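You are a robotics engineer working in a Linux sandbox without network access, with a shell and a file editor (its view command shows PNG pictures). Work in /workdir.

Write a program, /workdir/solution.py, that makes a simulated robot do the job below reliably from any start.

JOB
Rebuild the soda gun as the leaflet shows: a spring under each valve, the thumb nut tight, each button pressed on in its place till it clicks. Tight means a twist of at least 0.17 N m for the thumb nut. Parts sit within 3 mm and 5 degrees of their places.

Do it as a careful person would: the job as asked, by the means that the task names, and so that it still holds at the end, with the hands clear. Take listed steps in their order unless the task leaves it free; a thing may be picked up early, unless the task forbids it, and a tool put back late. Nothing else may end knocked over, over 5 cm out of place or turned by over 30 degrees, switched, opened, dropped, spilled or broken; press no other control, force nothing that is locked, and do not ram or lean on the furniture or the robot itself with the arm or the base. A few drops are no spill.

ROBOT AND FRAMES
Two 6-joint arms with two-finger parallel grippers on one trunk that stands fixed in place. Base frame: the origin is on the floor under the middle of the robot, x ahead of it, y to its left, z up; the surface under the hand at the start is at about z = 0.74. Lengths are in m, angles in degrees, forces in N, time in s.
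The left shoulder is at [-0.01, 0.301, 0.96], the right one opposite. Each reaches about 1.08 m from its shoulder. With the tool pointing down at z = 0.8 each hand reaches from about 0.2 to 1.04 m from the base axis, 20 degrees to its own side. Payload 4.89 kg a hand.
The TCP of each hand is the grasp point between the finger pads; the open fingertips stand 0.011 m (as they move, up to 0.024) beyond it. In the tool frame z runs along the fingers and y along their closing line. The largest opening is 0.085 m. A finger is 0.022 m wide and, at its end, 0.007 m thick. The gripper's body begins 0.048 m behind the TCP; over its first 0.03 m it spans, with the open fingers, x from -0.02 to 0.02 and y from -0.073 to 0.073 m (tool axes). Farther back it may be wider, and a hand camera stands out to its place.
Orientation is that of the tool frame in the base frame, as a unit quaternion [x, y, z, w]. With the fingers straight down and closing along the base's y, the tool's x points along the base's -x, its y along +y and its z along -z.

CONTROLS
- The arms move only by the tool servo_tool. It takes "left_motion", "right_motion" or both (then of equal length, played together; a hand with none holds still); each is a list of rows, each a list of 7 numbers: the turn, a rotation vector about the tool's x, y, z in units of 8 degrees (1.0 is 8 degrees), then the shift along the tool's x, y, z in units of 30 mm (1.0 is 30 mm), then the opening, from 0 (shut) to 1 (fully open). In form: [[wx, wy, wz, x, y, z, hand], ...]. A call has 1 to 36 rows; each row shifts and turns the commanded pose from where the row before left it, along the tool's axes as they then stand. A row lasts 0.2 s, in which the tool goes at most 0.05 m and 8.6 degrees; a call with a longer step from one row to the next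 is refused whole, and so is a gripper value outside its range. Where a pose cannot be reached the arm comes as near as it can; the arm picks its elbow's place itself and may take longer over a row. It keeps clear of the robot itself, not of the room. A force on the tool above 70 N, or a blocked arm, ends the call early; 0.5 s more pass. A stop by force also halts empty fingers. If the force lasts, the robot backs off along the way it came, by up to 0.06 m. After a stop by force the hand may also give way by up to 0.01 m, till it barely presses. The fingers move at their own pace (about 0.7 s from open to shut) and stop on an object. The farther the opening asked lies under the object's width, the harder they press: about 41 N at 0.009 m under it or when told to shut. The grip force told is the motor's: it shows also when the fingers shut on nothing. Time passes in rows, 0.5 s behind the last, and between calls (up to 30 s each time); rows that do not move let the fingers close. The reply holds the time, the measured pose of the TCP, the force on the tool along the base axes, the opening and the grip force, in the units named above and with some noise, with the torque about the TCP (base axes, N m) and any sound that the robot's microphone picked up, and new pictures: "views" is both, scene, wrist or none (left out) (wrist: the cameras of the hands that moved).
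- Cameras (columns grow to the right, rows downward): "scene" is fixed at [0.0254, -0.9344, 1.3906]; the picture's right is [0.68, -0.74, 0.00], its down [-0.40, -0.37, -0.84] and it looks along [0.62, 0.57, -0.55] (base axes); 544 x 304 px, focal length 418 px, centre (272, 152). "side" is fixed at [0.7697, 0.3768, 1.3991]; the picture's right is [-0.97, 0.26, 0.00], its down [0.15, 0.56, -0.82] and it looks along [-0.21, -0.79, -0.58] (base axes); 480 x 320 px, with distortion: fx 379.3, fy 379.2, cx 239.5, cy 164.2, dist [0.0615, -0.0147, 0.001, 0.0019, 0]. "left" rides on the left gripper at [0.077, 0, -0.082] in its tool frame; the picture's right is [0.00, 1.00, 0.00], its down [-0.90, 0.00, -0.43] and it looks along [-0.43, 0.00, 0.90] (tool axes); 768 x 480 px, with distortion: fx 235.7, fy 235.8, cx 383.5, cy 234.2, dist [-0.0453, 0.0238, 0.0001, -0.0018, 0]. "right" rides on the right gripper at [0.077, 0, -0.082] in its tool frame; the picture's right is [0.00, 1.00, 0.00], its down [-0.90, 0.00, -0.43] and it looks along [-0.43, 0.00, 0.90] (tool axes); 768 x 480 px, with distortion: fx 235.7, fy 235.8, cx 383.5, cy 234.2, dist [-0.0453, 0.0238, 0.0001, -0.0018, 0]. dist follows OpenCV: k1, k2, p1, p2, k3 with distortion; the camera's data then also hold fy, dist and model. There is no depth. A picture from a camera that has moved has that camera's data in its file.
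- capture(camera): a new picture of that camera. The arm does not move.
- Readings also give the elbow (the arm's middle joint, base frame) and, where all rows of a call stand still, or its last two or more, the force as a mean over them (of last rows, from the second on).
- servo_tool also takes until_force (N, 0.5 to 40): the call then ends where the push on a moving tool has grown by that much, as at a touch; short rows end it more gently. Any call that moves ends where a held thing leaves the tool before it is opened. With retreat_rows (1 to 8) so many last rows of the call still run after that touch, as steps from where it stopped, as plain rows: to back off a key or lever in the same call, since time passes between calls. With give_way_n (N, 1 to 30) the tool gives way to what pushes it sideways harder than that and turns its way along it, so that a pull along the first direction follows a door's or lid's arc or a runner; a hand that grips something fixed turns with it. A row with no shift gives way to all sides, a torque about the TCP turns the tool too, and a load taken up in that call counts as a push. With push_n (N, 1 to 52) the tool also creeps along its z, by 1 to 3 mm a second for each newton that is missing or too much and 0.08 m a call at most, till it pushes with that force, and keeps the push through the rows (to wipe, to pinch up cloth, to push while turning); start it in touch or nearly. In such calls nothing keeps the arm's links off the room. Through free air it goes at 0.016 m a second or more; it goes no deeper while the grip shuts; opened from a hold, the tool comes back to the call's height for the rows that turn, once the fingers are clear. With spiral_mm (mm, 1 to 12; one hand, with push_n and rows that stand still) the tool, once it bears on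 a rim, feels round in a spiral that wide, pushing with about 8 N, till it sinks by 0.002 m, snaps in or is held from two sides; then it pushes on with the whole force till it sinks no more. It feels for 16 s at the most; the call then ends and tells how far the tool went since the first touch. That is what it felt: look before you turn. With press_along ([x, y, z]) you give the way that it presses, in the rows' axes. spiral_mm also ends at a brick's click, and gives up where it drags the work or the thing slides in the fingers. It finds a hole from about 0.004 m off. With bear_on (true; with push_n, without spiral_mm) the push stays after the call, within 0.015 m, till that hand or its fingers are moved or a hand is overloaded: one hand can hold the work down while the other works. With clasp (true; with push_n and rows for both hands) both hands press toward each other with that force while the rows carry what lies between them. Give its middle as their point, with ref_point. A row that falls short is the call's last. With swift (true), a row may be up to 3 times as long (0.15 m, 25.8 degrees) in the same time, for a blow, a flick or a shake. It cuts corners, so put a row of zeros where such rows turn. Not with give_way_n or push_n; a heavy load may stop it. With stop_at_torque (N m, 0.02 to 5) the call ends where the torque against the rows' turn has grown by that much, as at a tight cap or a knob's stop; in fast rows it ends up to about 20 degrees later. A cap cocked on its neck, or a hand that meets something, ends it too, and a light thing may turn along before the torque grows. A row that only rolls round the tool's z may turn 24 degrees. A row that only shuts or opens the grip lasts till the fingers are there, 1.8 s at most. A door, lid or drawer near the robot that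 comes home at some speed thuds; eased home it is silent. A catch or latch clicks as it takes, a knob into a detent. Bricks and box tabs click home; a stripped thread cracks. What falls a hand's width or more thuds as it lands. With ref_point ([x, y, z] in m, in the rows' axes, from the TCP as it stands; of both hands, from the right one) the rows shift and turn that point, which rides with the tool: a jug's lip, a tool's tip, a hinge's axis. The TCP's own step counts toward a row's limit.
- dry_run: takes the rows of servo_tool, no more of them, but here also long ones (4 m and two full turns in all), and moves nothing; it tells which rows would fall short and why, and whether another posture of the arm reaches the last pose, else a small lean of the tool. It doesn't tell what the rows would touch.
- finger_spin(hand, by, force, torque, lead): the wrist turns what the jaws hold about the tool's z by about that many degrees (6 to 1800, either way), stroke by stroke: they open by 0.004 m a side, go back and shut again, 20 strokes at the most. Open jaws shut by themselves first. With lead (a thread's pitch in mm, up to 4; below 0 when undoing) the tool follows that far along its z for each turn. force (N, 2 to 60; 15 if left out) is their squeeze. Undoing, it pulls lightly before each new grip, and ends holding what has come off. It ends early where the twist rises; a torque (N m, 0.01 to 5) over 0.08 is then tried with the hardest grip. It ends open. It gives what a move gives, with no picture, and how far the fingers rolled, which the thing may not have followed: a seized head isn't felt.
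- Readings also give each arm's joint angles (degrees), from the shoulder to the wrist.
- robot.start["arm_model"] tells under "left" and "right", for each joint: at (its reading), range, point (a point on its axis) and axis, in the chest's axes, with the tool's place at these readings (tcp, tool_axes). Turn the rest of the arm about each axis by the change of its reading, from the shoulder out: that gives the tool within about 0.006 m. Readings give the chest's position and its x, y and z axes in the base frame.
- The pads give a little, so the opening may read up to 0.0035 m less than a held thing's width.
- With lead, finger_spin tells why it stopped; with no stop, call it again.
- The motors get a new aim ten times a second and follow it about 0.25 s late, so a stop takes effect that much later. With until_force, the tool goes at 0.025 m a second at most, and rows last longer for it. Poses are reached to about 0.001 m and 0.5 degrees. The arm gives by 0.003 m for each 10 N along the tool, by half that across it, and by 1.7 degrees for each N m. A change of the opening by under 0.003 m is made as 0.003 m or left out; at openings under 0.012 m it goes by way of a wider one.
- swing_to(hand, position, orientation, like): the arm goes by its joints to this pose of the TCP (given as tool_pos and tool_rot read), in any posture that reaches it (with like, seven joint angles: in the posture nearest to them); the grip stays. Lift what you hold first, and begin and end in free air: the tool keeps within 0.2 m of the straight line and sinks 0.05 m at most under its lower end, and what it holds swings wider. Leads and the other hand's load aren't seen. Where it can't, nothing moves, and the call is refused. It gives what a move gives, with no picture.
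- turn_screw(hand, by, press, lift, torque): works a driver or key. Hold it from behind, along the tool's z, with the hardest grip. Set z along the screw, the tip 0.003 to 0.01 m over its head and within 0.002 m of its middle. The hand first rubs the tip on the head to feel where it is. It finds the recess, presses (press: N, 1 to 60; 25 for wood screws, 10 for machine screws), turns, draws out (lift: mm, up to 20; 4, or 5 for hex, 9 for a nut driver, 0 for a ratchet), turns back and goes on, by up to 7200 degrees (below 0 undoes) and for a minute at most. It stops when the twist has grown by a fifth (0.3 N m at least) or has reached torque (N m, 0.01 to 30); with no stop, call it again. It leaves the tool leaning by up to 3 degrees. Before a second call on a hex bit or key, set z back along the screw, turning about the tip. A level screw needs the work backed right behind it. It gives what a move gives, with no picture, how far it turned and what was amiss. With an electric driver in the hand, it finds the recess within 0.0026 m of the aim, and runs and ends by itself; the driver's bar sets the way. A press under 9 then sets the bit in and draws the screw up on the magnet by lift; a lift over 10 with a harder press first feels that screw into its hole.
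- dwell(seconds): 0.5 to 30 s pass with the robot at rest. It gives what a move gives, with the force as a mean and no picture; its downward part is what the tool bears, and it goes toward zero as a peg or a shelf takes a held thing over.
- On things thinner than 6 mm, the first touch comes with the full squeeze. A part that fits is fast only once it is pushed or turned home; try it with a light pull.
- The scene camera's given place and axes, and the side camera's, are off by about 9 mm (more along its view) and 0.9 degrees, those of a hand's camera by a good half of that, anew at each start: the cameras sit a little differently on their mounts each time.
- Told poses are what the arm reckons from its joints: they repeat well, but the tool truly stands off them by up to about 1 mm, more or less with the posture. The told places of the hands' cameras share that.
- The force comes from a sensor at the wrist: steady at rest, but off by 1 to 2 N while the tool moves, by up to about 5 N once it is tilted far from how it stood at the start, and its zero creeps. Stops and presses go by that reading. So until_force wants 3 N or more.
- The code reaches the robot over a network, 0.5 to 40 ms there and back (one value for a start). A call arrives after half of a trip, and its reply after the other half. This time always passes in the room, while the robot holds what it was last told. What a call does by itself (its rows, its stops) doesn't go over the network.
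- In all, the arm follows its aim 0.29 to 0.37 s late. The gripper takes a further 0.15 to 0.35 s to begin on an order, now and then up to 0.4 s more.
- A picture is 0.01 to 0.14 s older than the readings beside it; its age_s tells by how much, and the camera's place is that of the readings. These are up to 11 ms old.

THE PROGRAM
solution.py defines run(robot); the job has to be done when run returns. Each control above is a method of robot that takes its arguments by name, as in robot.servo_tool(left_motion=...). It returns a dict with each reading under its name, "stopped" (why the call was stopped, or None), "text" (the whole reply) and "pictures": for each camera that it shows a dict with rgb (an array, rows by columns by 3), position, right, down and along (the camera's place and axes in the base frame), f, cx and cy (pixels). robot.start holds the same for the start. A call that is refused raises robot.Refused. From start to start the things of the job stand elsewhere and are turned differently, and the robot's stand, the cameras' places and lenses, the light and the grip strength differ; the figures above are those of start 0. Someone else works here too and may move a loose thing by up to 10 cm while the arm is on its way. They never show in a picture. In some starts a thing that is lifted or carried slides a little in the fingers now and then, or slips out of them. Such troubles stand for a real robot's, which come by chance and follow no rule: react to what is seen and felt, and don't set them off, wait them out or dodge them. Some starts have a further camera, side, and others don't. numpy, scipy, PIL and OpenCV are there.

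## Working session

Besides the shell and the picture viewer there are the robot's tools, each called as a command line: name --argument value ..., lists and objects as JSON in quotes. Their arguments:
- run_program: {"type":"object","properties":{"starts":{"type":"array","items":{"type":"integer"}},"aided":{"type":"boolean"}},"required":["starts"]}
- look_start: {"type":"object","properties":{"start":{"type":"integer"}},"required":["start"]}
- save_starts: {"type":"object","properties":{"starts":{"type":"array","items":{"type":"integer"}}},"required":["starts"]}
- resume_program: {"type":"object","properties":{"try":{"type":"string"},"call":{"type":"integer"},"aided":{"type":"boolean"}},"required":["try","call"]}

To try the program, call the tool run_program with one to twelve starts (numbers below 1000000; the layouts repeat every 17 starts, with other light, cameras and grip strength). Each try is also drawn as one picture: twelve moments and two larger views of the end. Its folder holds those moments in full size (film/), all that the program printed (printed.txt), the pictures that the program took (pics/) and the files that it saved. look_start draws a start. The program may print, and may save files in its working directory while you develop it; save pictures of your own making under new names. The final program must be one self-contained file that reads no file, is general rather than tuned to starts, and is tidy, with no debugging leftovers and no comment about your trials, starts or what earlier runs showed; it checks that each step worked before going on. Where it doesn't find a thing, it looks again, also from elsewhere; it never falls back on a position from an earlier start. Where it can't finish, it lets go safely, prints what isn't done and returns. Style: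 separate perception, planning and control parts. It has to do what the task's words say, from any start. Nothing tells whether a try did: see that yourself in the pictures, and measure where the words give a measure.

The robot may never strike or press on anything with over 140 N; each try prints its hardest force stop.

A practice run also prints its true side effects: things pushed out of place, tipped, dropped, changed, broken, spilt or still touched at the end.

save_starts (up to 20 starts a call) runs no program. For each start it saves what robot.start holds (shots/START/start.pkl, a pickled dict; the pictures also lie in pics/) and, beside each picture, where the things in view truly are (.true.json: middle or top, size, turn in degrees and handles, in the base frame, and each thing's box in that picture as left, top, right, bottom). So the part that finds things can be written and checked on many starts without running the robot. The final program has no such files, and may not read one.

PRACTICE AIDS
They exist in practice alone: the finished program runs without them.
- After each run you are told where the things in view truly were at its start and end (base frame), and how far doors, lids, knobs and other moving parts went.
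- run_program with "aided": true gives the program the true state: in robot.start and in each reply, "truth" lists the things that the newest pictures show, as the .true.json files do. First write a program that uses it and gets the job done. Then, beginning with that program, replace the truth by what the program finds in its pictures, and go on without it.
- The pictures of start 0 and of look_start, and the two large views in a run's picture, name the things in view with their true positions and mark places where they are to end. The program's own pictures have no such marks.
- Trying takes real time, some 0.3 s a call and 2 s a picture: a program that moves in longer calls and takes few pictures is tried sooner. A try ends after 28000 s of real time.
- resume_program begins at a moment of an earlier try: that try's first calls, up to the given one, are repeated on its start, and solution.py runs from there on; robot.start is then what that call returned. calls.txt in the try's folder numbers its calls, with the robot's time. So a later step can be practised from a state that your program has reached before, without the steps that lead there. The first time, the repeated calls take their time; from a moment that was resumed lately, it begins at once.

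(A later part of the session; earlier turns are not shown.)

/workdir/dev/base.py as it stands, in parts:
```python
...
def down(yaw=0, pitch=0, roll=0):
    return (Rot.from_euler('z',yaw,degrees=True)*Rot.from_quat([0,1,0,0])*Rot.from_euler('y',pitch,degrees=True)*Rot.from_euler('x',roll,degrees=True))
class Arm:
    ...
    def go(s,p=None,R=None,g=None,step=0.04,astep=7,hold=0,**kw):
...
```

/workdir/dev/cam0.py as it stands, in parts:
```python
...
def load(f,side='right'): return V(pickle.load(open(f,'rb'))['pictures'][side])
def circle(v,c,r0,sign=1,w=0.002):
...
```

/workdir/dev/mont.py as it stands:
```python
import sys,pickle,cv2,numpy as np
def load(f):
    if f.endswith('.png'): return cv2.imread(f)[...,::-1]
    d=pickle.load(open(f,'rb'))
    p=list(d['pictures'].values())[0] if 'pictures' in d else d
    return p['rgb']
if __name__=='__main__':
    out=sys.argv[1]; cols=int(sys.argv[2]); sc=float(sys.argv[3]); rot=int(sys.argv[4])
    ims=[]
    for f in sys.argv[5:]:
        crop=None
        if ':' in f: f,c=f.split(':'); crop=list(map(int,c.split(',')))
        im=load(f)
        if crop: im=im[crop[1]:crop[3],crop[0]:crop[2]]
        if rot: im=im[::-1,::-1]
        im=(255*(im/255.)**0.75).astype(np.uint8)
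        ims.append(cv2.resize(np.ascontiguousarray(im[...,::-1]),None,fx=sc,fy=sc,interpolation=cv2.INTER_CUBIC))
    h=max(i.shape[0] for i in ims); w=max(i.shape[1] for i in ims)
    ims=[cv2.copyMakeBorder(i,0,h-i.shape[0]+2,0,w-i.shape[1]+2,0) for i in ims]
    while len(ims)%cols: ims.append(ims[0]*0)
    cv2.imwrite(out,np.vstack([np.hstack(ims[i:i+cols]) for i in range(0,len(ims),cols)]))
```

```bash
cd /workdir/runs/005*; grep -E '^(right go|left go|\[|stopp|sound|None)' printed.txt | cut -c1-128 | sed 's/right go//; s/  */ /g' | head -112; python3 ../../dev/mont.py /tmp/m1.png 4 2 1 $(for n in sp0 sp1 v0 v1; do for k in pre held; do echo ${n}_$k.pkl:284,150,484,310; done; echo ${n}_done.pkl:284,60,484,220; done) side.pkl:284,60,484,220
```

```text
left go [0.45 0.25 1.1 ] err [-0.7 0. 0.3] [ 0.23 -0.11 0. ] F [0.4, -0.1, 0.1] w 0.0853 0.0 None t 2.3
 [ 0.68 -0.27 0.95] err [-0.2 0. -0.3] [0.23 0.23 0. ] F [-0.5, -0.5, 0.6] w 0.0853 0.1 None t 4.9
 [ 0.68 -0.27 0.88] err [-0.5 -0.7 -0.6] [-0.34 0. 0. ] F [-0.1, 0.2, 0.5] w 0.0216 0.1 None t 6.6
[0.6794, -0.2707, 0.8794] [0.0, 1.0, 0.003, 0.0]
[0.6795, -0.2707, 0.8794] [0.0, 1.0, 0.003, 0.0]
[0.6794, -0.2707, 0.8794] [0.0, 1.0, 0.003, 0.0]
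 [ 0.6803 -0.27 0.88 ] err [-0.1 0.2 -0.5] [-0.34 0. 0. ] F [-0.1, -0.4, 0.3] w 0.0216 0.1 None t 10.5
 [ 0.6806 -0.27 0.88 ] err [-0.4 0.1 -0.6] [-0.34 0. 0. ] F [-0.3, -0.2, 0.5] w 0.0216 0.1 None t 11.4
 [ 0.6809 -0.27 0.88 ] err [-0.1 -0.5 -0.3] [-0.34 0. 0. ] F [0.0, -0.2, 0.0] w 0.0216 0.1 None t 12.2
 [ 0.6806 -0.27 0.88 ] err [ 0.2 -0.4 -0.3] [-0.34 0. 0. ] F [-0.3, -0.2, 0.0] w 0.0216 0.1 None t 13.0
 [ 0.6803 -0.27 0.88 ] err [-0.2 0.1 -0.5] [-0.34 0. 0. ] F [-0.2, 0.0, 0.2] w 0.0216 0.1 None t 13.8
 [ 0.68 -0.27 0.88] err [ 0.1 0.1 -0.5] [-0.34 0. 0. ] F [-0.1, -0.3, -0.1] w 0.0216 0.1 None t 14.7
 [ 0.681 -0.27 0.88 ] err [-0.1 -0.6 -0.5] [-0.34 0. 0. ] F [-0.2, 0.1, 0.3] w 0.0216 0.0 None t 15.5
 [ 0.68 -0.27 0.88] err [ 0.2 0.1 -0.6] [-0.34 0. 0. ] F [-0.5, -0.2, 0.5] w 0.0216 0.0 None t 16.3
 [ 0.68 -0.2697 0.88 ] err [ 0.2 -0.2 -0.5] [-0.34 0. 0. ] F [-0.2, -0.1, 0.4] w 0.0216 0.1 None t 17.2
 [ 0.68 -0.2694 0.88 ] err [ 0.2 -0.5 -0.5] [-0.34 0. 0. ] F [-0.4, -0.2, 0.4] w 0.0216 0.0 None t 18.0
 [ 0.68 -0.2691 0.88 ] err [ 0.2 -0.8 -0.5] [-0.34 0. 0. ] F [-0.3, -0.2, 0.6] w 0.0216 0.0 None t 18.8
 [ 0.68 -0.2694 0.88 ] err [ 0.2 -0.5 -0.5] [-0.34 0. 0. ] F [-0.1, -0.3, 0.6] w 0.0216 0.0 None t 19.6
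 [ 0.68 -0.2697 0.88 ] err [ 0.2 -0.2 -0.5] [-0.34 0. 0. ] F [-0.2, -0.4, 0.6] w 0.0216 0.0 None t 20.5
 [ 0.68 -0.27 0.88] err [ 0.2 0.1 -0.5] [-0.34 0. 0. ] F [-0.4, -0.1, 0.4] w 0.0216 0.0 None t 21.3
 [ 0.68 -0.269 0.88 ] err [-0.6 -0.2 -0.4] [-0.34 0. 0. ] F [-0.2, 0.1, 0.5] w 0.0216 0.0 None t 22.1
 [ 0.68 -0.27 0.88] err [ 0.2 0. -0.8] [-0.34 0. 0. ] F [0.0, 0.3, 0.2] w 0.0216 0.1 None t 23.0
 [ 0.68 -0.27 0.8803] err [ 0.2 0.1 -1.1] [-0.34 0. 0. ] F [-0.2, 0.2, 0.2] w 0.0216 0.0 None t 23.8
 [ 0.68 -0.27 0.8806] err [ 0.2 0.1 -1.4] [-0.34 0. 0. ] F [-0.1, 0.0, 0.5] w 0.0216 0.1 None t 24.6
 [ 0.68 -0.27 0.8809] err [ 0.1 0. -0.3] [-0.34 0. 0. ] F [-0.3, 0.2, 0.2] w 0.0216 0.0 None t 25.4
 [ 0.68 -0.27 0.8806] err [0.1 0. 0. ] [-0.34 0. 0. ] F [-0.1, 0.2, 0.2] w 0.0216 0.1 None t 26.3
 [ 0.68 -0.27 0.8803] err [-0.7 -0.6 -1. ] [-0.34 0. 0. ] F [0.0, 0.1, 0.3] w 0.0216 0.0 None t 27.1
 [ 0.68 -0.27 0.88] err [-0.6 -0.6 -0.6] [-0.34 0. 0. ] F [0.3, -0.2, 0.3] w 0.0216 0.0 None t 27.9
 [ 0.68 -0.27 0.881] err [-0.5 -0.8 -0.5] [-0.34 0. 0. ] F [-0.2, 0.1, 0.3] w 0.0216 0.0 None t 28.8
 [ 0.68 -0.27 0.88] err [-0.5 -0.7 -0.6] [-0.34 0. 0. ] F [0.2, -0.1, 0.0] w 0.0216 0.1 None t 29.6
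 [ 0.68 -0.27 0.87] err [-0.5 -0.2 -0.7] [-0.34 0. 0. ] F [0.3, -0.3, 0.7] w 0.0216 0.1 None t 31.0
 [ 0.68 -0.27 0.86] err [-0.5 -0.3 -0.4] [-0.34 0. 0. ] F [-0.1, 0.5, 0.5] w 0.0216 0.0 None t 32.5
 [ 0.68 -0.27 0.87] err [-0.4 -0.2 -0.5] [-0.34 0. 0. ] F [0.1, -0.2, -0.6] w 0.0216 0.0 None t 33.9
 [ 0.68 -0.27 0.88] err [-0.3 -0.2 -0.7] [-0.34 0. 0. ] F [-0.2, -0.5, -0.4] w 0.0216 0.2 None t 35.3
 [ 0.68 -0.27 0.88] err [-0.3 -0.1 -0.7] [-0.34 0. -0.2 ] F [0.0, -0.3, -0.2] w 0.0216 0.0 None t 36.1
 [ 0.68 -0.27 0.88] err [-0.2 -0.1 -0.7] [-0.34 0. 0.17] F [-0.2, -0.2, -0.5] w 0.0216 0.0 None t 37.0
 [ 0.68 -0.27 0.88] err [-0.3 -0.1 -0.7] [-0.34 0. -0.14] F [0.0, 0.1, -0.4] w 0.0216 0.0 None t 37.8
 [ 0.68 -0.27 0.88] err [-0.2 -0.1 -0.6] [-0.34 0. -0. ] F [-0.3, -0.4, -0.4] w 0.0216 0.0 None t 38.6
 [ 0.68 -0.27 0.91] err [-0.5 -0.2 -0.5] [-0.11 0.11 -0. ] F [-0.7, -0.2, -0.7] w 0.0216 0.1 None t 39.5
 [ 0.5342 -0.4884 0.91 ] err [-0.3 0. -0.5] [-0.11 0. 0. ] F [0.1, 0.3, -0.1] w 0.0245 0.2 None t 41.6
 [ 0.5342 -0.4884 0.805 ] err [-0.5 0.4 -0.2] [0. 0.11 0. ] F [0.1, 0.0, 0.1] w 0.0245 0.0 None t 43.0
 [ 0.5347 -0.4888 0.8052] err [-0.1 0. -0.5] [0. 0.11 0. ] F [-0.1, -0.2, 0.2] w 0.0245 0.1 None t 43.9
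 [ 0.5343 -0.4884 0.8055] err [ 0.3 -0.4 -0.8] [0. 0.11 0. ] F [0.1, -0.3, 0.3] w 0.0245 0.0 None t 44.7
 [ 0.5343 -0.4884 0.771 ] err [-0. -0.2 -0.8] [-0.11 0.23 0. ] F [0.3, -0.3, 0.8] w 0.0245 0.0 None t 45.8
 [ 0.5343 -0.4884 0.771 ] err [-0. -0.3 -0.8] [0. 0.11 0. ] F [-0.1, -0.1, 0.5] w 0.0115 40.8 None t 47.2
None
 [ 0.5343 -0.4884 0.91 ] err [-0.4 0. -0.7] [-0.11 0.23 0. ] F [-0.2, -0.1, 0.0] w 0.0115 40.7 None t 48.7
 [ 0.6758 -0.2951 0.91 ] err [-0.1 0. -0.4] [-0.11 0.11 0. ] F [-0.2, -0.5, -0.2] w 0.0115 41.3 None t 50.6
 [ 0.6758 -0.2951 0.86 ] err [-0.3 -0.3 -0.3] [0. 0.11 0. ] F [-0.2, -0.3, 0.3] w 0.0115 41.0 None t 51.9
 [ 0.6761 -0.2948 0.8603] err [-0.5 -0.6 -0.5] [0. 0.11 0. ] F [-0.4, -0.6, -0.1] w 0.0115 40.8 None t 52.7
 [ 0.6763 -0.2945 0.8605] err [ 0.4 -0.2 -0.8] [0. 0.23 0. ] F [-0.3, -0.9, 0.1] w 0.0115 40.4 None t 53.5
 [ 0.6763 -0.2945 0.8505] err [ 0.3 -0.2 5.4] [0. 0.23 0. ] F [-0.2, -0.9, 0.5] w 0.0115 40.7 stopped in row 5 (rig
stopped in row 5 (right hand): the force on the tool changed by as much as was asked; the commanded pose now lies on the row's l
stopped in row 5 (right hand): the force on the tool changed by as much as was asked; the commanded pose now lies on the row's l
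 [ 0.6766 -0.2947 0.8559] err [0. 0. 0.] [0. 0. 0.] F [0.2, -0.9, 0.3] w 0.0176 0.0 None t 56.3
 [ 0.6766 -0.2947 0.91 ] err [-0.1 -0.1 -0.3] [ 0. -0.11 0. ] F [-0.1, 0.0, -0.4] w 0.0176 0.0 None t 57.3
 [ 0.7466 -0.2947 0.91 ] err [-0.4 -0.3 -0.1] [0. 0.11 0. ] F [-0.7, 0.3, 0.3] w 0.0173 0.0 None t 58.3
 [ 0.7466 -0.2947 0.91 ] err [-0.6 -0.4 -0.3] [0. 0. 0.] F [-0.5, 0.0, 0.1] w 0.0173 0.0 None t 59.2
 [ 0.4822 -0.4874 0.91 ] err [-0.9 0.9 -1.2] [-0.23 -0.11 0. ] F [0.4, 0.1, 0.1] w 0.023 0.1 None t 61.9
 [ 0.4822 -0.4874 0.805 ] err [-0.6 0.2 -1.2] [ 0. -0.11 0. ] F [-0.3, 0.4, 0.0] w 0.023 0.1 None t 63.3
 [ 0.4828 -0.4876 0.8062] err [-0.4 -0.3 -1.4] [ 0. -0.23 0. ] F [-0.1, 0.1, 0.1] w 0.0238 0.1 None t 64.1
 [ 0.4826 -0.4871 0.8064] err [ 0.1 0. -1.5] [ 0. -0.23 0. ] F [-0.1, -0.3, -0.3] w 0.023 0.0 None t 64.9
 [ 0.4826 -0.4871 0.771 ] err [ 0.2 0.6 -0.8] [ 0. -0.23 0. ] F [-0.2, -0.3, 0.7] w 0.023 0.1 None t 66.0
 [ 0.4826 -0.4871 0.771 ] err [ 0.3 0.5 -1. ] [ 0. -0.23 0. ] F [0.0, -0.5, 0.7] w 0.0119 40.8 None t 67.5
None
 [ 0.4826 -0.4871 0.91 ] err [-0.9 0.1 -0.8] [ 0. -0.11 0. ] F [0.1, -0.4, -0.4] w 0.0119 41.0 None t 68.9
 [ 0.6773 -0.2691 0.91 ] err [-0.5 -0.5 0.8] [ 0. -0.23 0. ] F [-0.2, -0.5, -0.1] w 0.0119 41.2 None t 71.9
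 [ 0.6773 -0.2691 0.86 ] err [-1.1 0.1 0.6] [ 0. -0.23 0. ] F [0.2, -0.3, 0.2] w 0.0119 40.1 None t 74.0
 [ 0.6784 -0.2692 0.8594] err [-0.6 0. 0.3] [ 0. -0.23 0. ] F [-0.3, -0.2, 0.1] w 0.0119 40.9 None t 74.8
 [ 0.6779 -0.2691 0.8597] err [-0.2 0. 0.1] [ 0. -0.23 0. ] F [-0.2, 0.1, 0.0] w 0.0119 40.6 None t 75.7
 [ 0.6779 -0.2691 0.8497] err [-0. 0.3 6.2] [ 0. -0.23 0. ] F [0.1, 0.4, 0.4] w 0.0119 40.2 stopped in row 4 (ri
stopped in row 4 (right hand): the force on the tool changed by as much as was asked; the commanded pose now lies on the row's l
stopped in row 4 (right hand): the force on the tool changed by as much as was asked; the commanded pose now lies on the row's l
 [ 0.6779 -0.2688 0.8559] err [0. 0. 0.] [0. 0. 0.] F [0.3, 0.1, -0.2] w 0.0173 0.1 None t 78.2
 [ 0.6779 -0.2688 0.91 ] err [-0.8 -0.3 -0.7] [0. 0. 0.] F [-0.2, -0.2, -0.4] w 0.0173 0.1 None t 79.2
 [ 0.7479 -0.2688 0.91 ] err [-0.6 0. -0.3] [ 0.11 0.23 -0. ] F [-0.1, 0.6, 0.4] w 0.0173 0.2 None t 80.2
 [ 0.7479 -0.2688 0.91 ] err [-0.5 -0.1 -0.2] [0. 0. 0.] F [-0.4, 0.6, -0.4] w 0.0173 0.1 None t 81.1
 [ 0.4392 -0.1494 0.91 ] err [-0.2 0.4 -0.4] [ 0.11 -0.46 0. ] F [0.1, 0.0, -0.3] w 0.0205 0.2 None t 83.6
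 [ 0.4392 -0.1494 0.805 ] err [-1.1 0.5 0.1] [ 0.11 -0.23 0. ] F [-0.1, 0.4, 0.2] w 0.0205 0.1 None t 85.0
 [ 0.4403 -0.1499 0.8049] err [-0.6 1. 0.1] [ 0. -0.23 0. ] F [0.0, 0.0, 0.1] w 0.0205 0.0 None t 85.8
 [ 0.4398 -0.1504 0.8049] err [-1.1 0.6 0.2] [ 0. -0.23 0. ] F [0.0, 0.2, 0.3] w 0.0205 0.0 None t 86.6
 [ 0.4398 -0.1504 0.779 ] err [-1. 0.5 -0.5] [ 0.11 -0.23 0. ] F [0.0, -0.3, 0.1] w 0.0205 0.0 None t 87.7
 [ 0.4398 -0.1504 0.779 ] err [-1. 0.5 -0.5] [ 0.11 -0.23 0. ] F [-0.1, -0.2, 0.3] w 0.0061 38.5 None t 89.0
None
 [ 0.4398 -0.1504 0.91 ] err [-1.2 0.7 0.4] [ 0.11 -0.11 0. ] F [-0.1, -0.1, -0.5] w 0.0061 39.0 None t 90.4
 [ 0.6758 -0.2951 0.91 ] err [-0.8 -0.1 -0.4] [-0.11 0. -0.11] F [-0.6, -0.2, 0.1] w 0.0061 39.1 None t 92.4
 [ 0.6758 -0.2951 0.868 ] err [-0.8 -0.3 -0.1] [-0.11 0. 0. ] F [0.4, -0.4, -0.3] w 0.0061 39.4 None t 93.6
 [ 0.6766 -0.2948 0.8681] err [-0.9 -0.1 -0.5] [-0.11 0. 0. ] F [0.1, -0.1, -0.4] w 0.0061 39.2 None t 94.5
 [ 0.6767 -0.295 0.8685] err [-0.9 0.4 0.2] [-0.11 0. 0. ] F [-0.1, -0.2, -0.6] w 0.0061 39.4 None t 95.3
 [ 0.6767 -0.295 0.8525] err [-1.1 0.2 12.1] [-0.11 0. 0. ] F [0.1, -0.4, 0.4] w 0.0061 39.3 stopped in row 5 (r
stopped in row 5 (right hand): the force on the tool changed by as much as was asked; the commanded pose now lies on the row's l
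stopped in row 5 (right hand): the force on the tool changed by as much as was asked; the commanded pose now lies on the row's l
 [ 0.6756 -0.2948 0.8646] err [ 0. 0. -0.1] [0. 0. 0.] F [0.0, -0.9, -0.1] w 0.014 0.1 None t 98.0
 [ 0.6756 -0.2948 0.91 ] err [ 0.7 -0.1 -0.3] [0. 0. 0.] F [0.0, -0.2, -0.4] w 0.014 0.0 None t 99.1
 [ 0.7456 -0.2948 0.91 ] err [-0.2 -0.2 -0.1] [ 0. 0.23 -0.11] F [0.1, 0.5, 0.0] w 0.014 0.1 None t 100.1
 [ 0.7456 -0.2948 0.91 ] err [ 0.6 0.1 -0.5] [0. 0. 0.] F [-0.3, 0.1, -0.3] w 0.014 0.1 None t 101.0
 [ 0.5802 -0.0844 0.91 ] err [-0. 0.2 -1. ] [ 0.11 -0.11 0. ] F [-0.1, -0.4, 0.0] w 0.0202 0.0 None t 103.0
 [ 0.5802 -0.0844 0.805 ] err [ 0.2 0.1 -0.8] [ 0. 0. -0.11] F [-0.5, -0.3, 0.9] w 0.0202 0.1 None t 104.4
 [ 0.58 -0.0845 0.8058] err [ 0.7 0.1 -0.7] [-0.11 0. 0. ] F [-0.2, -0.3, 0.4] w 0.0202 0.1 None t 105.3
 [ 0.5795 -0.0845 0.8057] err [ 1.2 0.1 -0.7] [-0.11 0. 0. ] F [-0.3, -0.5, 0.2] w 0.0202 0.1 None t 106.1
 [ 0.5795 -0.0845 0.779 ] err [ 1. -0.2 -0.7] [-0.11 0. 0. ] F [-0.1, 0.4, 0.5] w 0.0202 0.1 None t 107.2
 [ 0.5795 -0.0845 0.779 ] err [ 0.9 -0.2 -0.8] [-0.11 0. 0. ] F [0.0, 0.4, 0.3] w 0.0061 39.4 None t 108.6
None
 [ 0.5795 -0.0845 0.91 ] err [ 0.7 -0.2 -0.3] [0. 0.11 0. ] F [0.3, -0.2, -0.9] w 0.0061 39.2 None t 110.0
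 [ 0.6758 -0.2431 0.91 ] err [ 1.1 0.4 -0.1] [-0.11 0.11 0. ] F [-0.1, 0.0, 0.0] w 0.0061 39.2 None t 111.7
 [ 0.6758 -0.2431 0.868 ] err [1. 0.2 0. ] [-0.11 0. 0. ] F [0.1, 0.1, 0.2] w 0.0061 38.9 None t 112.9
 [ 0.6748 -0.2433 0.868 ] err [0.5 0.6 0.1] [-0.11 0. 0. ] F [0.3, 0.2, -0.1] w 0.0061 38.2 None t 113.7
 [ 0.6753 -0.2437 0.8679] err [1. 0.3 0.2] [-0.11 0. 0. ] F [0.4, -0.1, -0.2] w 0.0061 39.2 None t 114.5
 [ 0.6753 -0.2437 0.8519] err [ 1.2 0.3 12.4] [-0.11 0. 0. ] F [-0.3, 0.0, 0.3] w 0.0061 39.0 stopped in row 4 (r
stopped in row 4 (right hand): the force on the tool changed by as much as was asked; the commanded pose now lies on the row's l
stopped in row 4 (right hand): the force on the tool changed by as much as was asked; the commanded pose now lies on the row's l
 [ 0.6765 -0.2434 0.8643] err [0. 0. 0.] [0. 0. 0.] F [0.2, 0.2, -0.1] w 0.014 0.1 None t 117.4
```

View /tmp/m1.png

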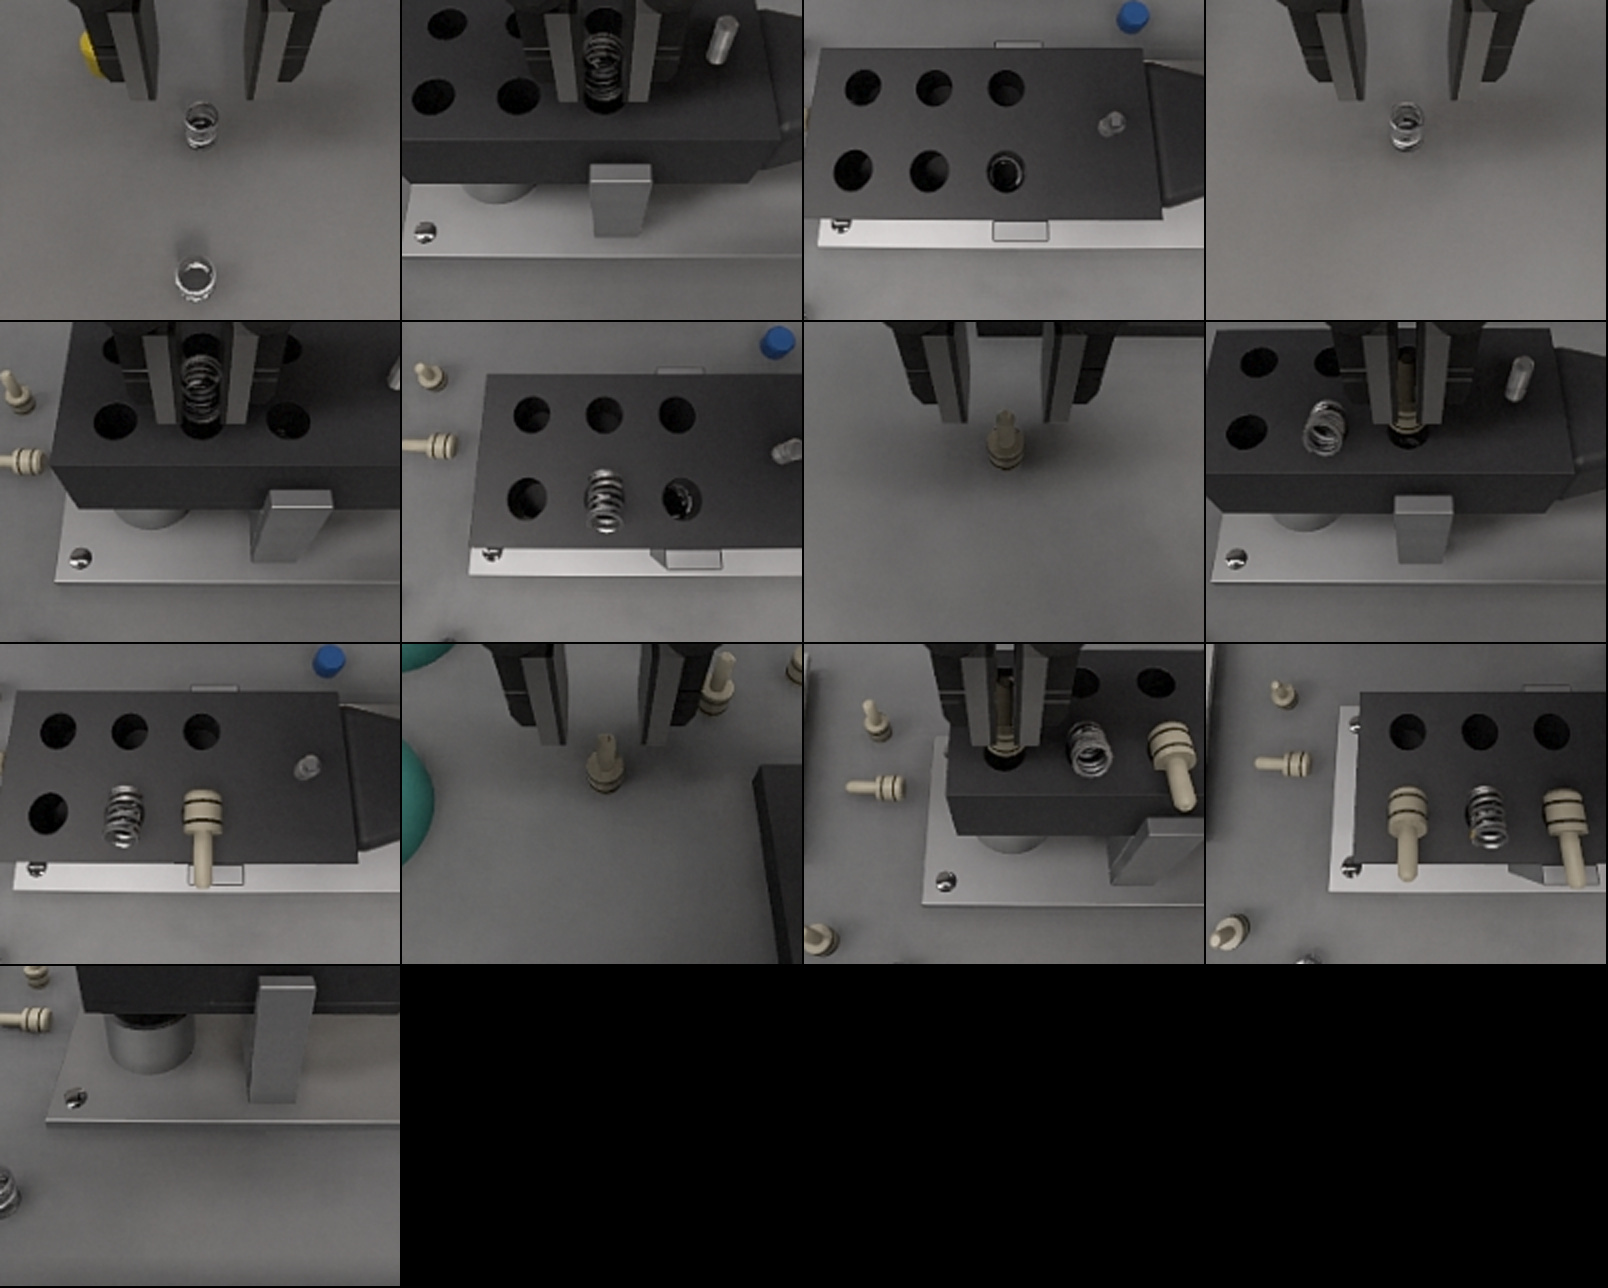

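```bash
cd /workdir; cat > dev/e4.py <<'E'
def run(robot):
    a=Arm(robot,'right'); rng=np.random.default_rng(0); log=[]
    def rec(tag,r): log.append((tag,a.p.copy(),a.R.as_quat(),np.array(r['right_tool_pos']),np.array(r['right_tool_rot']),r['right_joint angles']))
    P=np.array([0.62,-0.37,0.93])
    for tag,yaw in (('y0',0),('y25',25)):
        a.go(P,down(yaw),g=0.25,hold=2)
        for k in range(40):
            rec(tag,a.go(P+rng.uniform(-1.5,1.5,3)/1000))
    a.go(P,down(0),hold=2)
    for k in range(20):
        rec('rot',a.go(P,down(0)*Rot.from_rotvec(np.radians(rng.uniform(-.8,.8,3)))))
    a.go(P,down(0),hold=2)
    for k in range(12):
        p=P+rng.uniform(-1.5,1.5,3)/1000
        try: r=robot.swing_to(hand='right',position=list(map(float,p)),orientation=[0,1,0,0]); a.p=p; rec('swing',r); print(r['clock'])
        except robot.Refused as e: print(e)
    pickle.dump(log,open('log.pkl','wb'))
E
cat dev/base.py dev/e4.py > solution.py
```

```text
(no output)
```

run_program --starts '[0,4]'

```text
start 0: the program ran to its end; ended at 100 s after 116 calls; force stops 0; side effects: none; picture: runs/006_start0/film.png
truly, at the start (base frame, m): valve spring middle [0.536, -0.488, 0.748], turned -18.0 degrees; valve spool middle [0.441, -0.149, 0.754], turned -104.0 degrees; valve spring middle [0.614, -0.198, 0.748], turned -177.0 degrees; valve spool middle [0.63, -0.163, 0.754], turned 110.0 degrees; valve spring middle [0.561, -0.625, 0.748], turned 109.0 degrees; valve spool middle [0.582, -0.084, 0.754], turned -86.0 degrees; valve spring middle [0.717, -0.529, 0.748], turned -118.0 degrees; valve spool middle [0.739, -0.175, 0.754], turned -38.0 degrees; valve spring middle [0.484, -0.487, 0.748], turned -38.0 degrees; valve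 spool middle [0.704, -0.178, 0.746], turned 179.0 degrees; valve spring middle [0.756, -0.53, 0.748], turned 31.0 degrees; valve spool middle [0.615, -0.126, 0.754], turned 86.0 degrees; button plate middle [0.719, -0.11, 0.756], turned 5.0 degrees; thumb nut middle [0.765, -0.657, 0.748], turned 96.0 degrees; white push button middle [0.399, -0.498, 0.747], turned -150.0 degrees; yellow push button middle [0.57, -0.451, 0.747], turned 4.0 degrees
truly, at the end (base frame, m): valve spring middle [0.536, -0.488, 0.748], turned -18.0 degrees; valve spool middle [0.441, -0.149, 0.754], turned -104.0 degrees; valve spring middle [0.614, -0.198, 0.748], turned -177.0 degrees; valve spool middle [0.63, -0.163, 0.754], turned 110.0 degrees; valve spring middle [0.561, -0.625, 0.748], turned 109.0 degrees; valve spool middle [0.582, -0.084, 0.754], turned -86.0 degrees; valve spring middle [0.717, -0.529, 0.748], turned -118.0 degrees; valve spool middle [0.739, -0.175, 0.754], turned -38.0 degrees; valve spring middle [0.484, -0.487, 0.748], turned -38.0 degrees; valve spool middle [0.704, -0.178, 0.746], turned 179.0 degrees; valve spring middle [0.756, -0.53, 0.748], turned 31.0 degrees; valve spool middle [0.615, -0.126, 0.754], turned 86.0 degrees; button plate middle [0.719, -0.11, 0.756], turned 5.0 degrees; thumb nut middle [0.765, -0.657, 0.748], turned 96.0 degrees; white push button middle [0.399, -0.498, 0.747], turned -150.0 degrees; yellow push button middle [0.57, -0.451, 0.747], turned 4.0 degrees
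.2, 0.0, -0.1] w 0.0209 0.2 None t 72.6
right go [ 0.62 -0.37  0.93] err [ 0.6 -0.4  0.7] [ 0.05 -0.4  -0.02] F [0.3, -0.2, -0.4] w 0.0209 0.1 None t 73.4
right go [ 0.62 -0.37  0.93] err [ 0.6 -0.4  0.7] [-0.2   0.3  -0.17] F [0.3, 0.0, -0.2] w 0.0209 0.0 None t 74.2
right go [ 0.62 -0.37  0.93] err [ 0.6 -0.1 -0.4] [-0.02 -0.2   0.24] F [0.1, -0.1, 0.1] w 0.0209 0.0 None t 75.1
right go [ 0.62 -0.37  0.93] err [ 0.4 -0.1 -0.4] [ 0.04  0.42 -0.07] F [0.4, -0.7, 0.0] w 0.0209 0.0 None t 75.9
right go [ 0.62 -0.37  0.93] err [0.9 0.  0.5] [ 0.13 -0.11  0.02] F [0.2, -0.1, -0.3] w 0.0209 0.0 None t 76.7
right go [ 0.62 -0.37  0.93] err [ 0.9 -0.2 -0.6] [-0.11  0.2   0.2 ] F [-0.2, -0.3, -0.5] w 0.0209 0.0 None t 77.6
right go [ 0.62 -0.37  0.93] err [ 0.7 -0.3 -0.6] [-0.1  -0.   -0.02] F [-0.1, -0.3, -0.2] w 0.0209 0.2 None t 78.4
right go [ 0.62 -0.37  0.93] err [ 0.8 -0.2 -0.6] [-0.17 -0.13 -0.02] F [-0.2, 0.1, 0.0] w 0.0209 0.1 None t 79.2
right go [ 0.62 -0.37  0.93] err [ 0.6 -0.2 -0.6] [-0.01  0.25 -0.07] F [0.0, 0.1, 0.2] w 0.0209 0.2 None t 80.0
right go [ 0.62 -0.37  0.93] err [ 0.6 -0.3 -0.6] [ 0.16 -0.2   0.34] F [0.0, 0.0, -0.1] w 0.0209 0.0 None t 80.9
right go [ 0.62 -0.37  0.93] err [ 0.6 -0.3 -0.4] [-0.16 -0.11  0.  ] F [0.0, -0.3, -0.6] w 0.0209 0.0 None t 81.7
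right go [ 0.62 -0.37  0.93] err [ 0.5 -0.3 -0.4] [-0.1  -0.17 -0.08] F [0.0, 0.1, -0.1] w 0.0209 0.0 None t 82.5
right go [ 0.62 -0.37  0.93] err [ 0.4 -0.3 -0.5] [ 0.02  0.24 -0.08] F [0.0, -0.2, 0.0] w 0.0209 0.1 None t 83.4
right go [ 0.62 -0.37  0.93] err [ 0.5 -0.2 -0.4] [-0.19  0.11  0.28] F [0.2, -0.3, 0.0] w 0.0209 0.1 None t 84.2
right go [ 0.62 -0.37  0.93] err [ 0.4 -0.2 -0.4] [-0.09  0.15  0.1 ] F [0.3, -0.1, -0.1] w 0.0209 0.0 None t 85.0
right go [ 0.62 -0.37  0.93] err [ 0.5 -0.2 -0.4] [-0.09 -0.01  0.26] F [0.0, -0.2, -0.1] w 0.0209 0.1 None t 85.8
right go [ 0.62 -0.37  0.93] err [ 0.5 -0.2 -0.3] [-0.23 -0.04  0.18] F [0.2, 0.5, 0.1] w 0.0209 0.0 None t 86.7
right go [ 0.62 -0.37  0.93] err [ 0.   0.  -0.3] [ 0.11 -0.19  0.11] F [0.3, -0.1, 0.2] w 0.0209 0.0 None t 87.5
right go [ 0.62 -0.37  0.93] err [ 0.1  0.1 -0.3] [-0.22  0.09  0.15] F [0.3, -0.1, -0.2] w 0.0209 0.1 None t 88.3
right go [ 0.62 -0.37  0.93] err [ 0.1  0.2 -0.2] [-0.35 -0.06 -0.06] F [0.5, -0.1, -0.1] w 0.0209 0.0 None t 89.2
right go [ 0.62 -0.37  0.93] err [ 0.   0.2 -0.3] [ 0.11 -0.11  0.  ] F [0.0, 0.0, 0.3] w 0.0209 0.0 None t 90.4
91.2
92.0
92.9
93.7
94.5
95.4
96.2
97.0
97.9
98.7
99.5
100.4

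start 4: the program ran to its end; ended at 100 s after 116 calls; force stops 0; side effects: none; picture: runs/006_start4/film.png
truly, at the start (base frame, m): valve spring middle [0.687, -0.061, 0.748], turned 116.0 degrees; valve spool middle [0.532, -0.155, 0.754], turned 58.0 degrees; valve spring middle [0.842, -0.219, 0.748], turned -158.0 degrees; valve spool middle [0.797, -0.425, 0.754], turned -71.0 degrees; valve spring middle [0.666, 0.044, 0.748], turned -112.0 degrees; valve spool middle [0.444, -0.062, 0.754], turned 175.0 degrees; valve spring middle [0.804, -0.336, 0.748], turned 140.0 degrees; valve spool middle [0.585, -0.295, 0.762], turned 108.0 degrees; valve spring middle [0.505, -0.416, 0.748], turned 157.0 degrees; valve spool middle [0.846, -0.109, 0.754], turned 4.0 degrees; valve spring middle [0.539, 0.01, 0.748], turned 20.0 degrees; valve spool middle [0.842, -0.343, 0.754], turned 105.0 degrees; button plate middle [0.772, -0.009, 0.756], turned -4.0 degrees; thumb nut middle [0.575, -0.461, 0.748], turned 40.0 degrees; white push button middle [0.839, -0.295, 0.747], turned 20.0 degrees; yellow push button middle [0.429, -0.157, 0.747], turned 175.0 degrees
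truly, at the end (base frame, m): valve spring middle [0.687, -0.061, 0.748], turned 116.0 degrees; valve spool middle [0.532, -0.155, 0.754], turned 58.0 degrees; valve spring middle [0.842, -0.219, 0.748], turned -158.0 degrees; valve spool middle [0.797, -0.425, 0.754], turned -71.0 degrees; valve spring middle [0.666, 0.044, 0.748], turned -112.0 degrees; valve spool middle [0.444, -0.062, 0.754], turned 175.0 degrees; valve spring middle [0.804, -0.336, 0.748], turned 140.0 degrees; valve spool middle [0.585, -0.295, 0.762], turned 108.0 degrees; valve spring middle [0.505, -0.416, 0.748], turned 157.0 degrees; valve spool middle [0.846, -0.109, 0.754], turned 4.0 degrees; valve spring middle [0.539, 0.01, 0.748], turned 20.0 degrees; valve spool middle [0.842, -0.343, 0.754], turned 105.0 degrees; button plate middle [0.772, -0.009, 0.756], turned -4.0 degrees; thumb nut middle [0.575, -0.461, 0.748], turned 40.0 degrees; white push button middle [0.839, -0.295, 0.747], turned 20.0 degrees; yellow push button middle [0.429, -0.157, 0.747], turned 175.0 degrees
.11  0.23  0.11] F [0.3, 0.3, 0.0] w 0.0217 0.1 None t 71.9
right go [ 0.62 -0.37  0.93] err [ 0.1 -0.1  0. ] [ 0.05  0.06 -0.02] F [0.2, 0.1, 0.3] w 0.0217 0.0 None t 72.7
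right go [ 0.62 -0.37  0.93] err [ 0.1 -0.1 -0.2] [ 0.15  0.19 -0.16] F [-0.1, -0.1, 0.1] w 0.0217 0.0 None t 73.5
right go [ 0.62 -0.37  0.93] err [ 0.1  0.  -0.1] [-0.14  0.03  0.24] F [-0.1, 0.3, 0.7] w 0.0217 0.1 None t 74.4
right go [ 0.62 -0.37  0.93] err [-0.3  0.  -0.3] [-0.08  0.3  -0.18] F [0.3, -0.5, 0.6] w 0.0217 0.0 None t 75.2
right go [ 0.62 -0.37  0.93] err [0. 0. 0.] [-0.22  0.12  0.02] F [0.1, 0.1, 0.4] w 0.0217 0.1 None t 76.0
right go [ 0.62 -0.37  0.93] err [ 0.   0.2 -0.1] [ 0.12  0.08 -0.03] F [0.1, -0.5, 0.9] w 0.0217 0.1 None t 76.8
right go [ 0.62 -0.37  0.93] err [-0.1  0.2 -0.1] [ 0.13  0.11 -0.02] F [0.1, -0.1, 0.5] w 0.0217 0.1 None t 77.7
right go [ 0.62 -0.37  0.93] err [0.1 0.4 0. ] [0.05 0.1  0.1 ] F [0.6, 0.6, 0.0] w 0.0217 0.1 None t 78.5
right go [ 0.62 -0.37  0.93] err [-0.2  0.5 -0.3] [-0.24  0.25  0.16] F [-0.1, 0.1, 0.0] w 0.0217 0.0 None t 79.3
right go [ 0.62 -0.37  0.93] err [-0.1  0.5 -0.2] [ 0.27  0.15 -0.  ] F [0.0, 0.2, 0.3] w 0.0217 0.1 None t 80.1
right go [ 0.62 -0.37  0.93] err [ 0.   0.4 -0.1] [-0.05 -0.22 -0.22] F [-0.4, -0.1, 0.2] w 0.0217 0.0 None t 81.0
right go [ 0.62 -0.37  0.93] err [ 0.   0.4 -0.1] [-0.1  -0.05 -0.08] F [-0.2, -0.3, 0.0] w 0.0217 0.1 None t 81.8
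right go [ 0.62 -0.37  0.93] err [-0.1  0.4 -0.2] [ 0.02 -0.22 -0.08] F [0.1, -0.3, -0.1] w 0.0217 0.0 None t 82.6
right go [ 0.62 -0.37  0.93] err [-0.2  0.4 -0.1] [-0.07  0.22 -0.18] F [-0.1, -1.2, -0.1] w 0.0217 0.0 None t 83.4
right go [ 0.62 -0.37  0.93] err [-0.1  0.5 -0.1] [0.03 0.27 0.1 ] F [0.0, -0.5, -0.5] w 0.0217 0.0 None t 84.3
right go [ 0.62 -0.37  0.93] err [-0.2  0.4 -0.1] [0.25 0.1  0.26] F [-0.1, -0.3, -0.2] w 0.0217 0.1 None t 85.1
right go [ 0.62 -0.37  0.93] err [-0.1  0.5 -0.2] [-0.23 -0.04 -0.17] F [0.0, -0.3, 0.2] w 0.0217 0.1 None t 85.9
right go [ 0.62 -0.37  0.93] err [-0.2  0.4 -0.3] [-0.12  0.04 -0.23] F [0.0, 0.1, 0.0] w 0.0217 0.0 None t 86.7
right go [ 0.62 -0.37  0.93] err [-0.1  0.6  0. ] [-0.11  0.21 -0.2 ] F [0.0, 0.0, 0.3] w 0.0217 0.1 None t 87.6
right go [ 0.62 -0.37  0.93] err [-0.1  0.5 -0.1] [-0.35 -0.06 -0.06] F [0.4, -1.0, -0.4] w 0.0217 0.1 None t 88.4
right go [ 0.62 -0.37  0.93] err [ 0.   0.5 -0.1] [-0.11  0.34 -0.11] F [0.0, -0.4, 0.3] w 0.0217 0.0 None t 89.6
90.4
91.3
92.1
92.9
93.7
94.6
95.4
96.2
97.0
97.9
98.7
99.5
```

```bash
cd /workdir; ls runs; cat > /tmp/i.py <<'E'
import pickle,numpy as np,glob,cv2
from scipy.spatial.transform import Rotation as Rot
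np.set_printoptions(precision=2,suppress=True,linewidth=200)
P=np.array([0.62,-0.37,0.93]); rows=[]
for f in sorted(glob.glob('runs/*/log.pkl')):
    L=pickle.load(open(f,'rb')); ims=[]
    for tag in('y0','y25'):
        M=np.array([l[3]-P for l in L if l[0]==tag])*1000; C=np.array([l[1]-P for l in L if l[0]==tag])*1000
        print(f,tag,(M-C).mean(0),(M-C).std(0))
        for i,j in((0,1),(0,2)):
            im=np.full((400,400,3),255,np.uint8)
            for m in M: cv2.circle(im,(int(200+m[i]*70+np.random.randn()),int(200-m[j]*70+np.random.randn())),3,(0,0,0),1)
            cv2.rectangle(im,(0,0),(399,399),(0,0,255)); ims.append(im)
    rows.append(np.hstack(ims))
    R0=Rot.from_quat([0,1,0,0])
    for l in L:
        if l[0] in('rot','swing'): print(l[0],(l[1]-P)*1000,(l[3]-P)*1000,np.degrees((R0.inv()*Rot.from_quat(l[2])).as_rotvec()),np.degrees((R0.inv()*Rot.from_quat(l[4])).as_rotvec()))
cv2.imwrite('/tmp/m1.png',np.vstack(rows))
E
python3 /tmp/i.py
```

```text
002_start0
003_start0
005_start0
006_start0
006_start4
runs/006_start0/log.pkl y0 [ 0.14 -0.24  0.15] [0.29 0.33 0.35]
runs/006_start0/log.pkl y25 [ 0.29 -0.13  0.06] [0.35 0.26 0.26]
rot [0. 0. 0.] [ 0.6 -0.4  0.7] [-0.51  0.74  0.48] [-0.46  0.34  0.46]
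rot [0. 0. 0.] [ 0.6 -0.4  0.7] [-0.03  0.5   0.16] [-0.23  0.8   0.  ]
rot [0. 0. 0.] [ 0.6 -0.1 -0.4] [ 0.25  0.66 -0.7 ] [ 0.23  0.46 -0.46]
rot [0. 0. 0.] [ 0.4 -0.1 -0.4] [ 0.54 -0.19 -0.28] [ 0.57  0.23 -0.34]
rot [0. 0. 0.] [0.9 0.  0.5] [ 0.79  0.45 -0.02] [0.92 0.34 0.  ]
rot [0. 0. 0.] [ 0.9 -0.2 -0.6] [-0.12  0.6  -0.66] [-0.23  0.8  -0.46]
rot [0. 0. 0.] [ 0.7 -0.3 -0.6] [0.33 0.46 0.48] [0.23 0.46 0.46]
rot [0. 0. 0.] [ 0.8 -0.2 -0.6] [-0.28  0.47 -0.44] [-0.46  0.34 -0.46]
rot [0. 0. 0.] [ 0.6 -0.2 -0.6] [-0.22 -0.13  0.07] [-0.23  0.11  0.  ]
rot [0. 0. 0.] [ 0.6 -0.3 -0.6] [-0.62 -0.15 -0.8 ] [-0.46 -0.34 -0.46]
rot [0. 0. 0.] [ 0.6 -0.3 -0.4] [ 0.39  0.56 -0.58] [ 0.23  0.46 -0.57]
rot [0. 0. 0.] [ 0.5 -0.3 -0.4] [0.33 0.51 0.77] [0.23 0.34 0.69]
rot [0. 0. 0.] [ 0.4 -0.3 -0.5] [ 0.55 -0.12  0.77] [0.57 0.11 0.69]
rot [0. 0. 0.] [ 0.5 -0.2 -0.4] [0.76 0.01 0.41] [0.57 0.11 0.69]
rot [0. 0. 0.] [ 0.4 -0.2 -0.4] [ 0.66 -0.04  0.58] [0.57 0.11 0.69]
rot [0. 0. 0.] [ 0.5 -0.2 -0.4] [ 0.32 -0.33  0.43] [ 0.23 -0.34  0.69]
rot [0. 0. 0.] [ 0.5 -0.2 -0.3] [ 0.11 -0.65 -0.17] [-0.11 -0.69  0.  ]
rot [0. 0. 0.] [ 0.   0.  -0.3] [-0.68 -0.04 -0.11] [-0.57 -0.23  0.  ]
rot [0. 0. 0.] [ 0.1  0.1 -0.3] [-0.12  0.14 -0.6 ] [-0.34  0.23 -0.46]
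rot [0. 0. 0.] [ 0.1  0.2 -0.2] [0.69 0.29 0.52] [0.34 0.23 0.46]
swing [ 1.19  0.25 -1.38] [ 1.   0.6 -1.2] [0. 0. 0.] [ 0.11 -0.11  0.  ]
swing [0.63 0.21 0.98] [0.2 0.2 0.9] [0. 0. 0.] [ 0.11 -0.11  0.  ]
swing [0.1  0.94 1.49] [0.3 1.2 1.6] [0. 0. 0.] [ 0.11 -0.11  0.  ]
swing [-0.45 -0.99 -0.32] [-0.7 -0.9 -0.2] [0. 0. 0.] [ 0.11 -0.23  0.  ]
swing [ 0.76 -0.18  0.27] [ 0.1 -0.2 -0.2] [0. 0. 0.] [ 0.11 -0.11  0.  ]
swing [-1.12  0.68 -0.66] [-0.7  0.8 -0.2] [0. 0. 0.] [ 0.11 -0.23  0.  ]
swing [-0.93  1.09  0.19] [-0.7  0.8 -0.2] [0. 0. 0.] [ 0.11 -0.11  0.  ]
swing [-0.05  1.2  -1.24] [ 0.   1.3 -1.2] [0. 0. 0.] [ 0.11 -0.11  0.  ]
swing [ 0.59 -0.52 -0.97] [ 0.1 -0.1 -1.2] [0. 0. 0.] [ 0.11 -0.11  0.  ]
swing [ 0.52 -0.41 -0.51] [ 0.  -0.2 -0.2] [0. 0. 0.] [ 0.11 -0.11  0.  ]
swing [ 1.33 -0.9   0.04] [ 0.6 -0.8 -0.2] [0. 0. 0.] [ 0.11 -0.11  0.  ]
swing [-1.43 -1.01  1.15] [-1.  -0.8  0.9] [0. 0. 0.] [ 0.11 -0.11  0.  ]
runs/006_start4/log.pkl y0 [0.05 0.04 0.25] [0.33 0.34 0.31]
runs/006_start4/log.pkl y25 [0.05 0.05 0.1 ] [0.33 0.28 0.27]
rot [0. 0. 0.] [ 0.1 -0.1  0. ] [-0.51  0.74  0.48] [-0.46  0.8   0.46]
rot [0. 0. 0.] [ 0.1 -0.1 -0.2] [-0.03  0.5   0.16] [0.11 0.69 0.  ]
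rot [0. 0. 0.] [ 0.1  0.  -0.1] [ 0.25  0.66 -0.7 ] [ 0.11  0.69 -0.46]
rot [0. 0. 0.] [-0.3  0.  -0.3] [ 0.54 -0.19 -0.28] [ 0.46  0.11 -0.46]
rot [0. 0. 0.] [0. 0. 0.] [ 0.79  0.45 -0.02] [0.57 0.57 0.  ]
rot [0. 0. 0.] [ 0.   0.2 -0.1] [-0.12  0.6  -0.66] [ 0.    0.69 -0.69]
rot [0. 0. 0.] [-0.1  0.2 -0.1] [0.33 0.46 0.48] [0.46 0.57 0.46]
rot [0. 0. 0.] [0.1 0.4 0. ] [-0.28  0.47 -0.44] [-0.23  0.57 -0.34]
rot [0. 0. 0.] [-0.2  0.5 -0.3] [-0.22 -0.13  0.07] [-0.46  0.11  0.23]
rot [0. 0. 0.] [-0.1  0.5 -0.2] [-0.62 -0.15 -0.8 ] [-0.34  0.   -0.8 ]
rot [0. 0. 0.] [ 0.   0.4 -0.1] [ 0.39  0.56 -0.58] [ 0.34  0.34 -0.8 ]
rot [0. 0. 0.] [ 0.   0.4 -0.1] [0.33 0.51 0.77] [0.23 0.46 0.69]
rot [0. 0. 0.] [-0.1  0.4 -0.2] [ 0.55 -0.12  0.77] [ 0.57 -0.34  0.69]
rot [0. 0. 0.] [-0.2  0.4 -0.1] [0.76 0.01 0.41] [0.69 0.23 0.23]
rot [0. 0. 0.] [-0.1  0.5 -0.1] [ 0.66 -0.04  0.58] [0.69 0.23 0.69]
rot [0. 0. 0.] [-0.2  0.4 -0.1] [ 0.32 -0.33  0.43] [ 0.57 -0.23  0.69]
rot [0. 0. 0.] [-0.1  0.5 -0.2] [ 0.11 -0.65 -0.17] [-0.11 -0.69 -0.34]
rot [0. 0. 0.] [-0.2  0.4 -0.3] [-0.68 -0.04 -0.11] [-0.8   0.   -0.34]
rot [0. 0. 0.] [-0.1  0.6  0. ] [-0.12  0.14 -0.6 ] [-0.23  0.34 -0.8 ]
rot [0. 0. 0.] [-0.1  0.5 -0.1] [0.69 0.29 0.52] [0.34 0.23 0.46]
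swing [ 1.19  0.25 -1.38] [ 1.1  0.6 -1. ] [0. 0. 0.] [-0.11  0.34 -0.11]
swing [0.63 0.21 0.98] [0.9 0.8 1.1] [0. 0. 0.] [-0.11  0.34 -0.11]
swing [0.1  0.94 1.49] [0.8 0.8 1. ] [0. 0. 0.] [-0.11  0.34 -0.11]
swing [-0.45 -0.99 -0.32] [ 0.  -0.5 -0.3] [0. 0. 0.] [-0.11  0.34 -0.11]
swing [ 0.76 -0.18  0.27] [ 0.8 -0.3 -0.1] [0. 0. 0.] [-0.11  0.34 -0.11]
swing [-1.12  0.68 -0.66] [-0.6  0.6 -0.4] [0. 0. 0.] [-0.11  0.34 -0.11]
swing [-0.93  1.09  0.19] [-0.5  0.5 -0.3] [0. 0. 0.] [-0.11  0.34 -0.11]
swing [-0.05  1.2  -1.24] [ 0.2  0.8 -1.2] [0. 0. 0.] [-0.11  0.34 -0.11]
swing [ 0.59 -0.52 -0.97] [ 0.6 -0.1 -1.2] [0. 0. 0.] [-0.11  0.34 -0.11]
swing [ 0.52 -0.41 -0.51] [ 0.7  0.  -0.2] [0. 0. 0.] [-0.11  0.34 -0.11]
swing [ 1.33 -0.9   0.04] [ 0.7 -0.9  0. ] [0. 0. 0.] [-0.11  0.34 -0.11]
swing [-1.43 -1.01  1.15] [-1.5 -0.7  0.8] [0. 0. 0.] [-0.11  0.34 -0.11]
```

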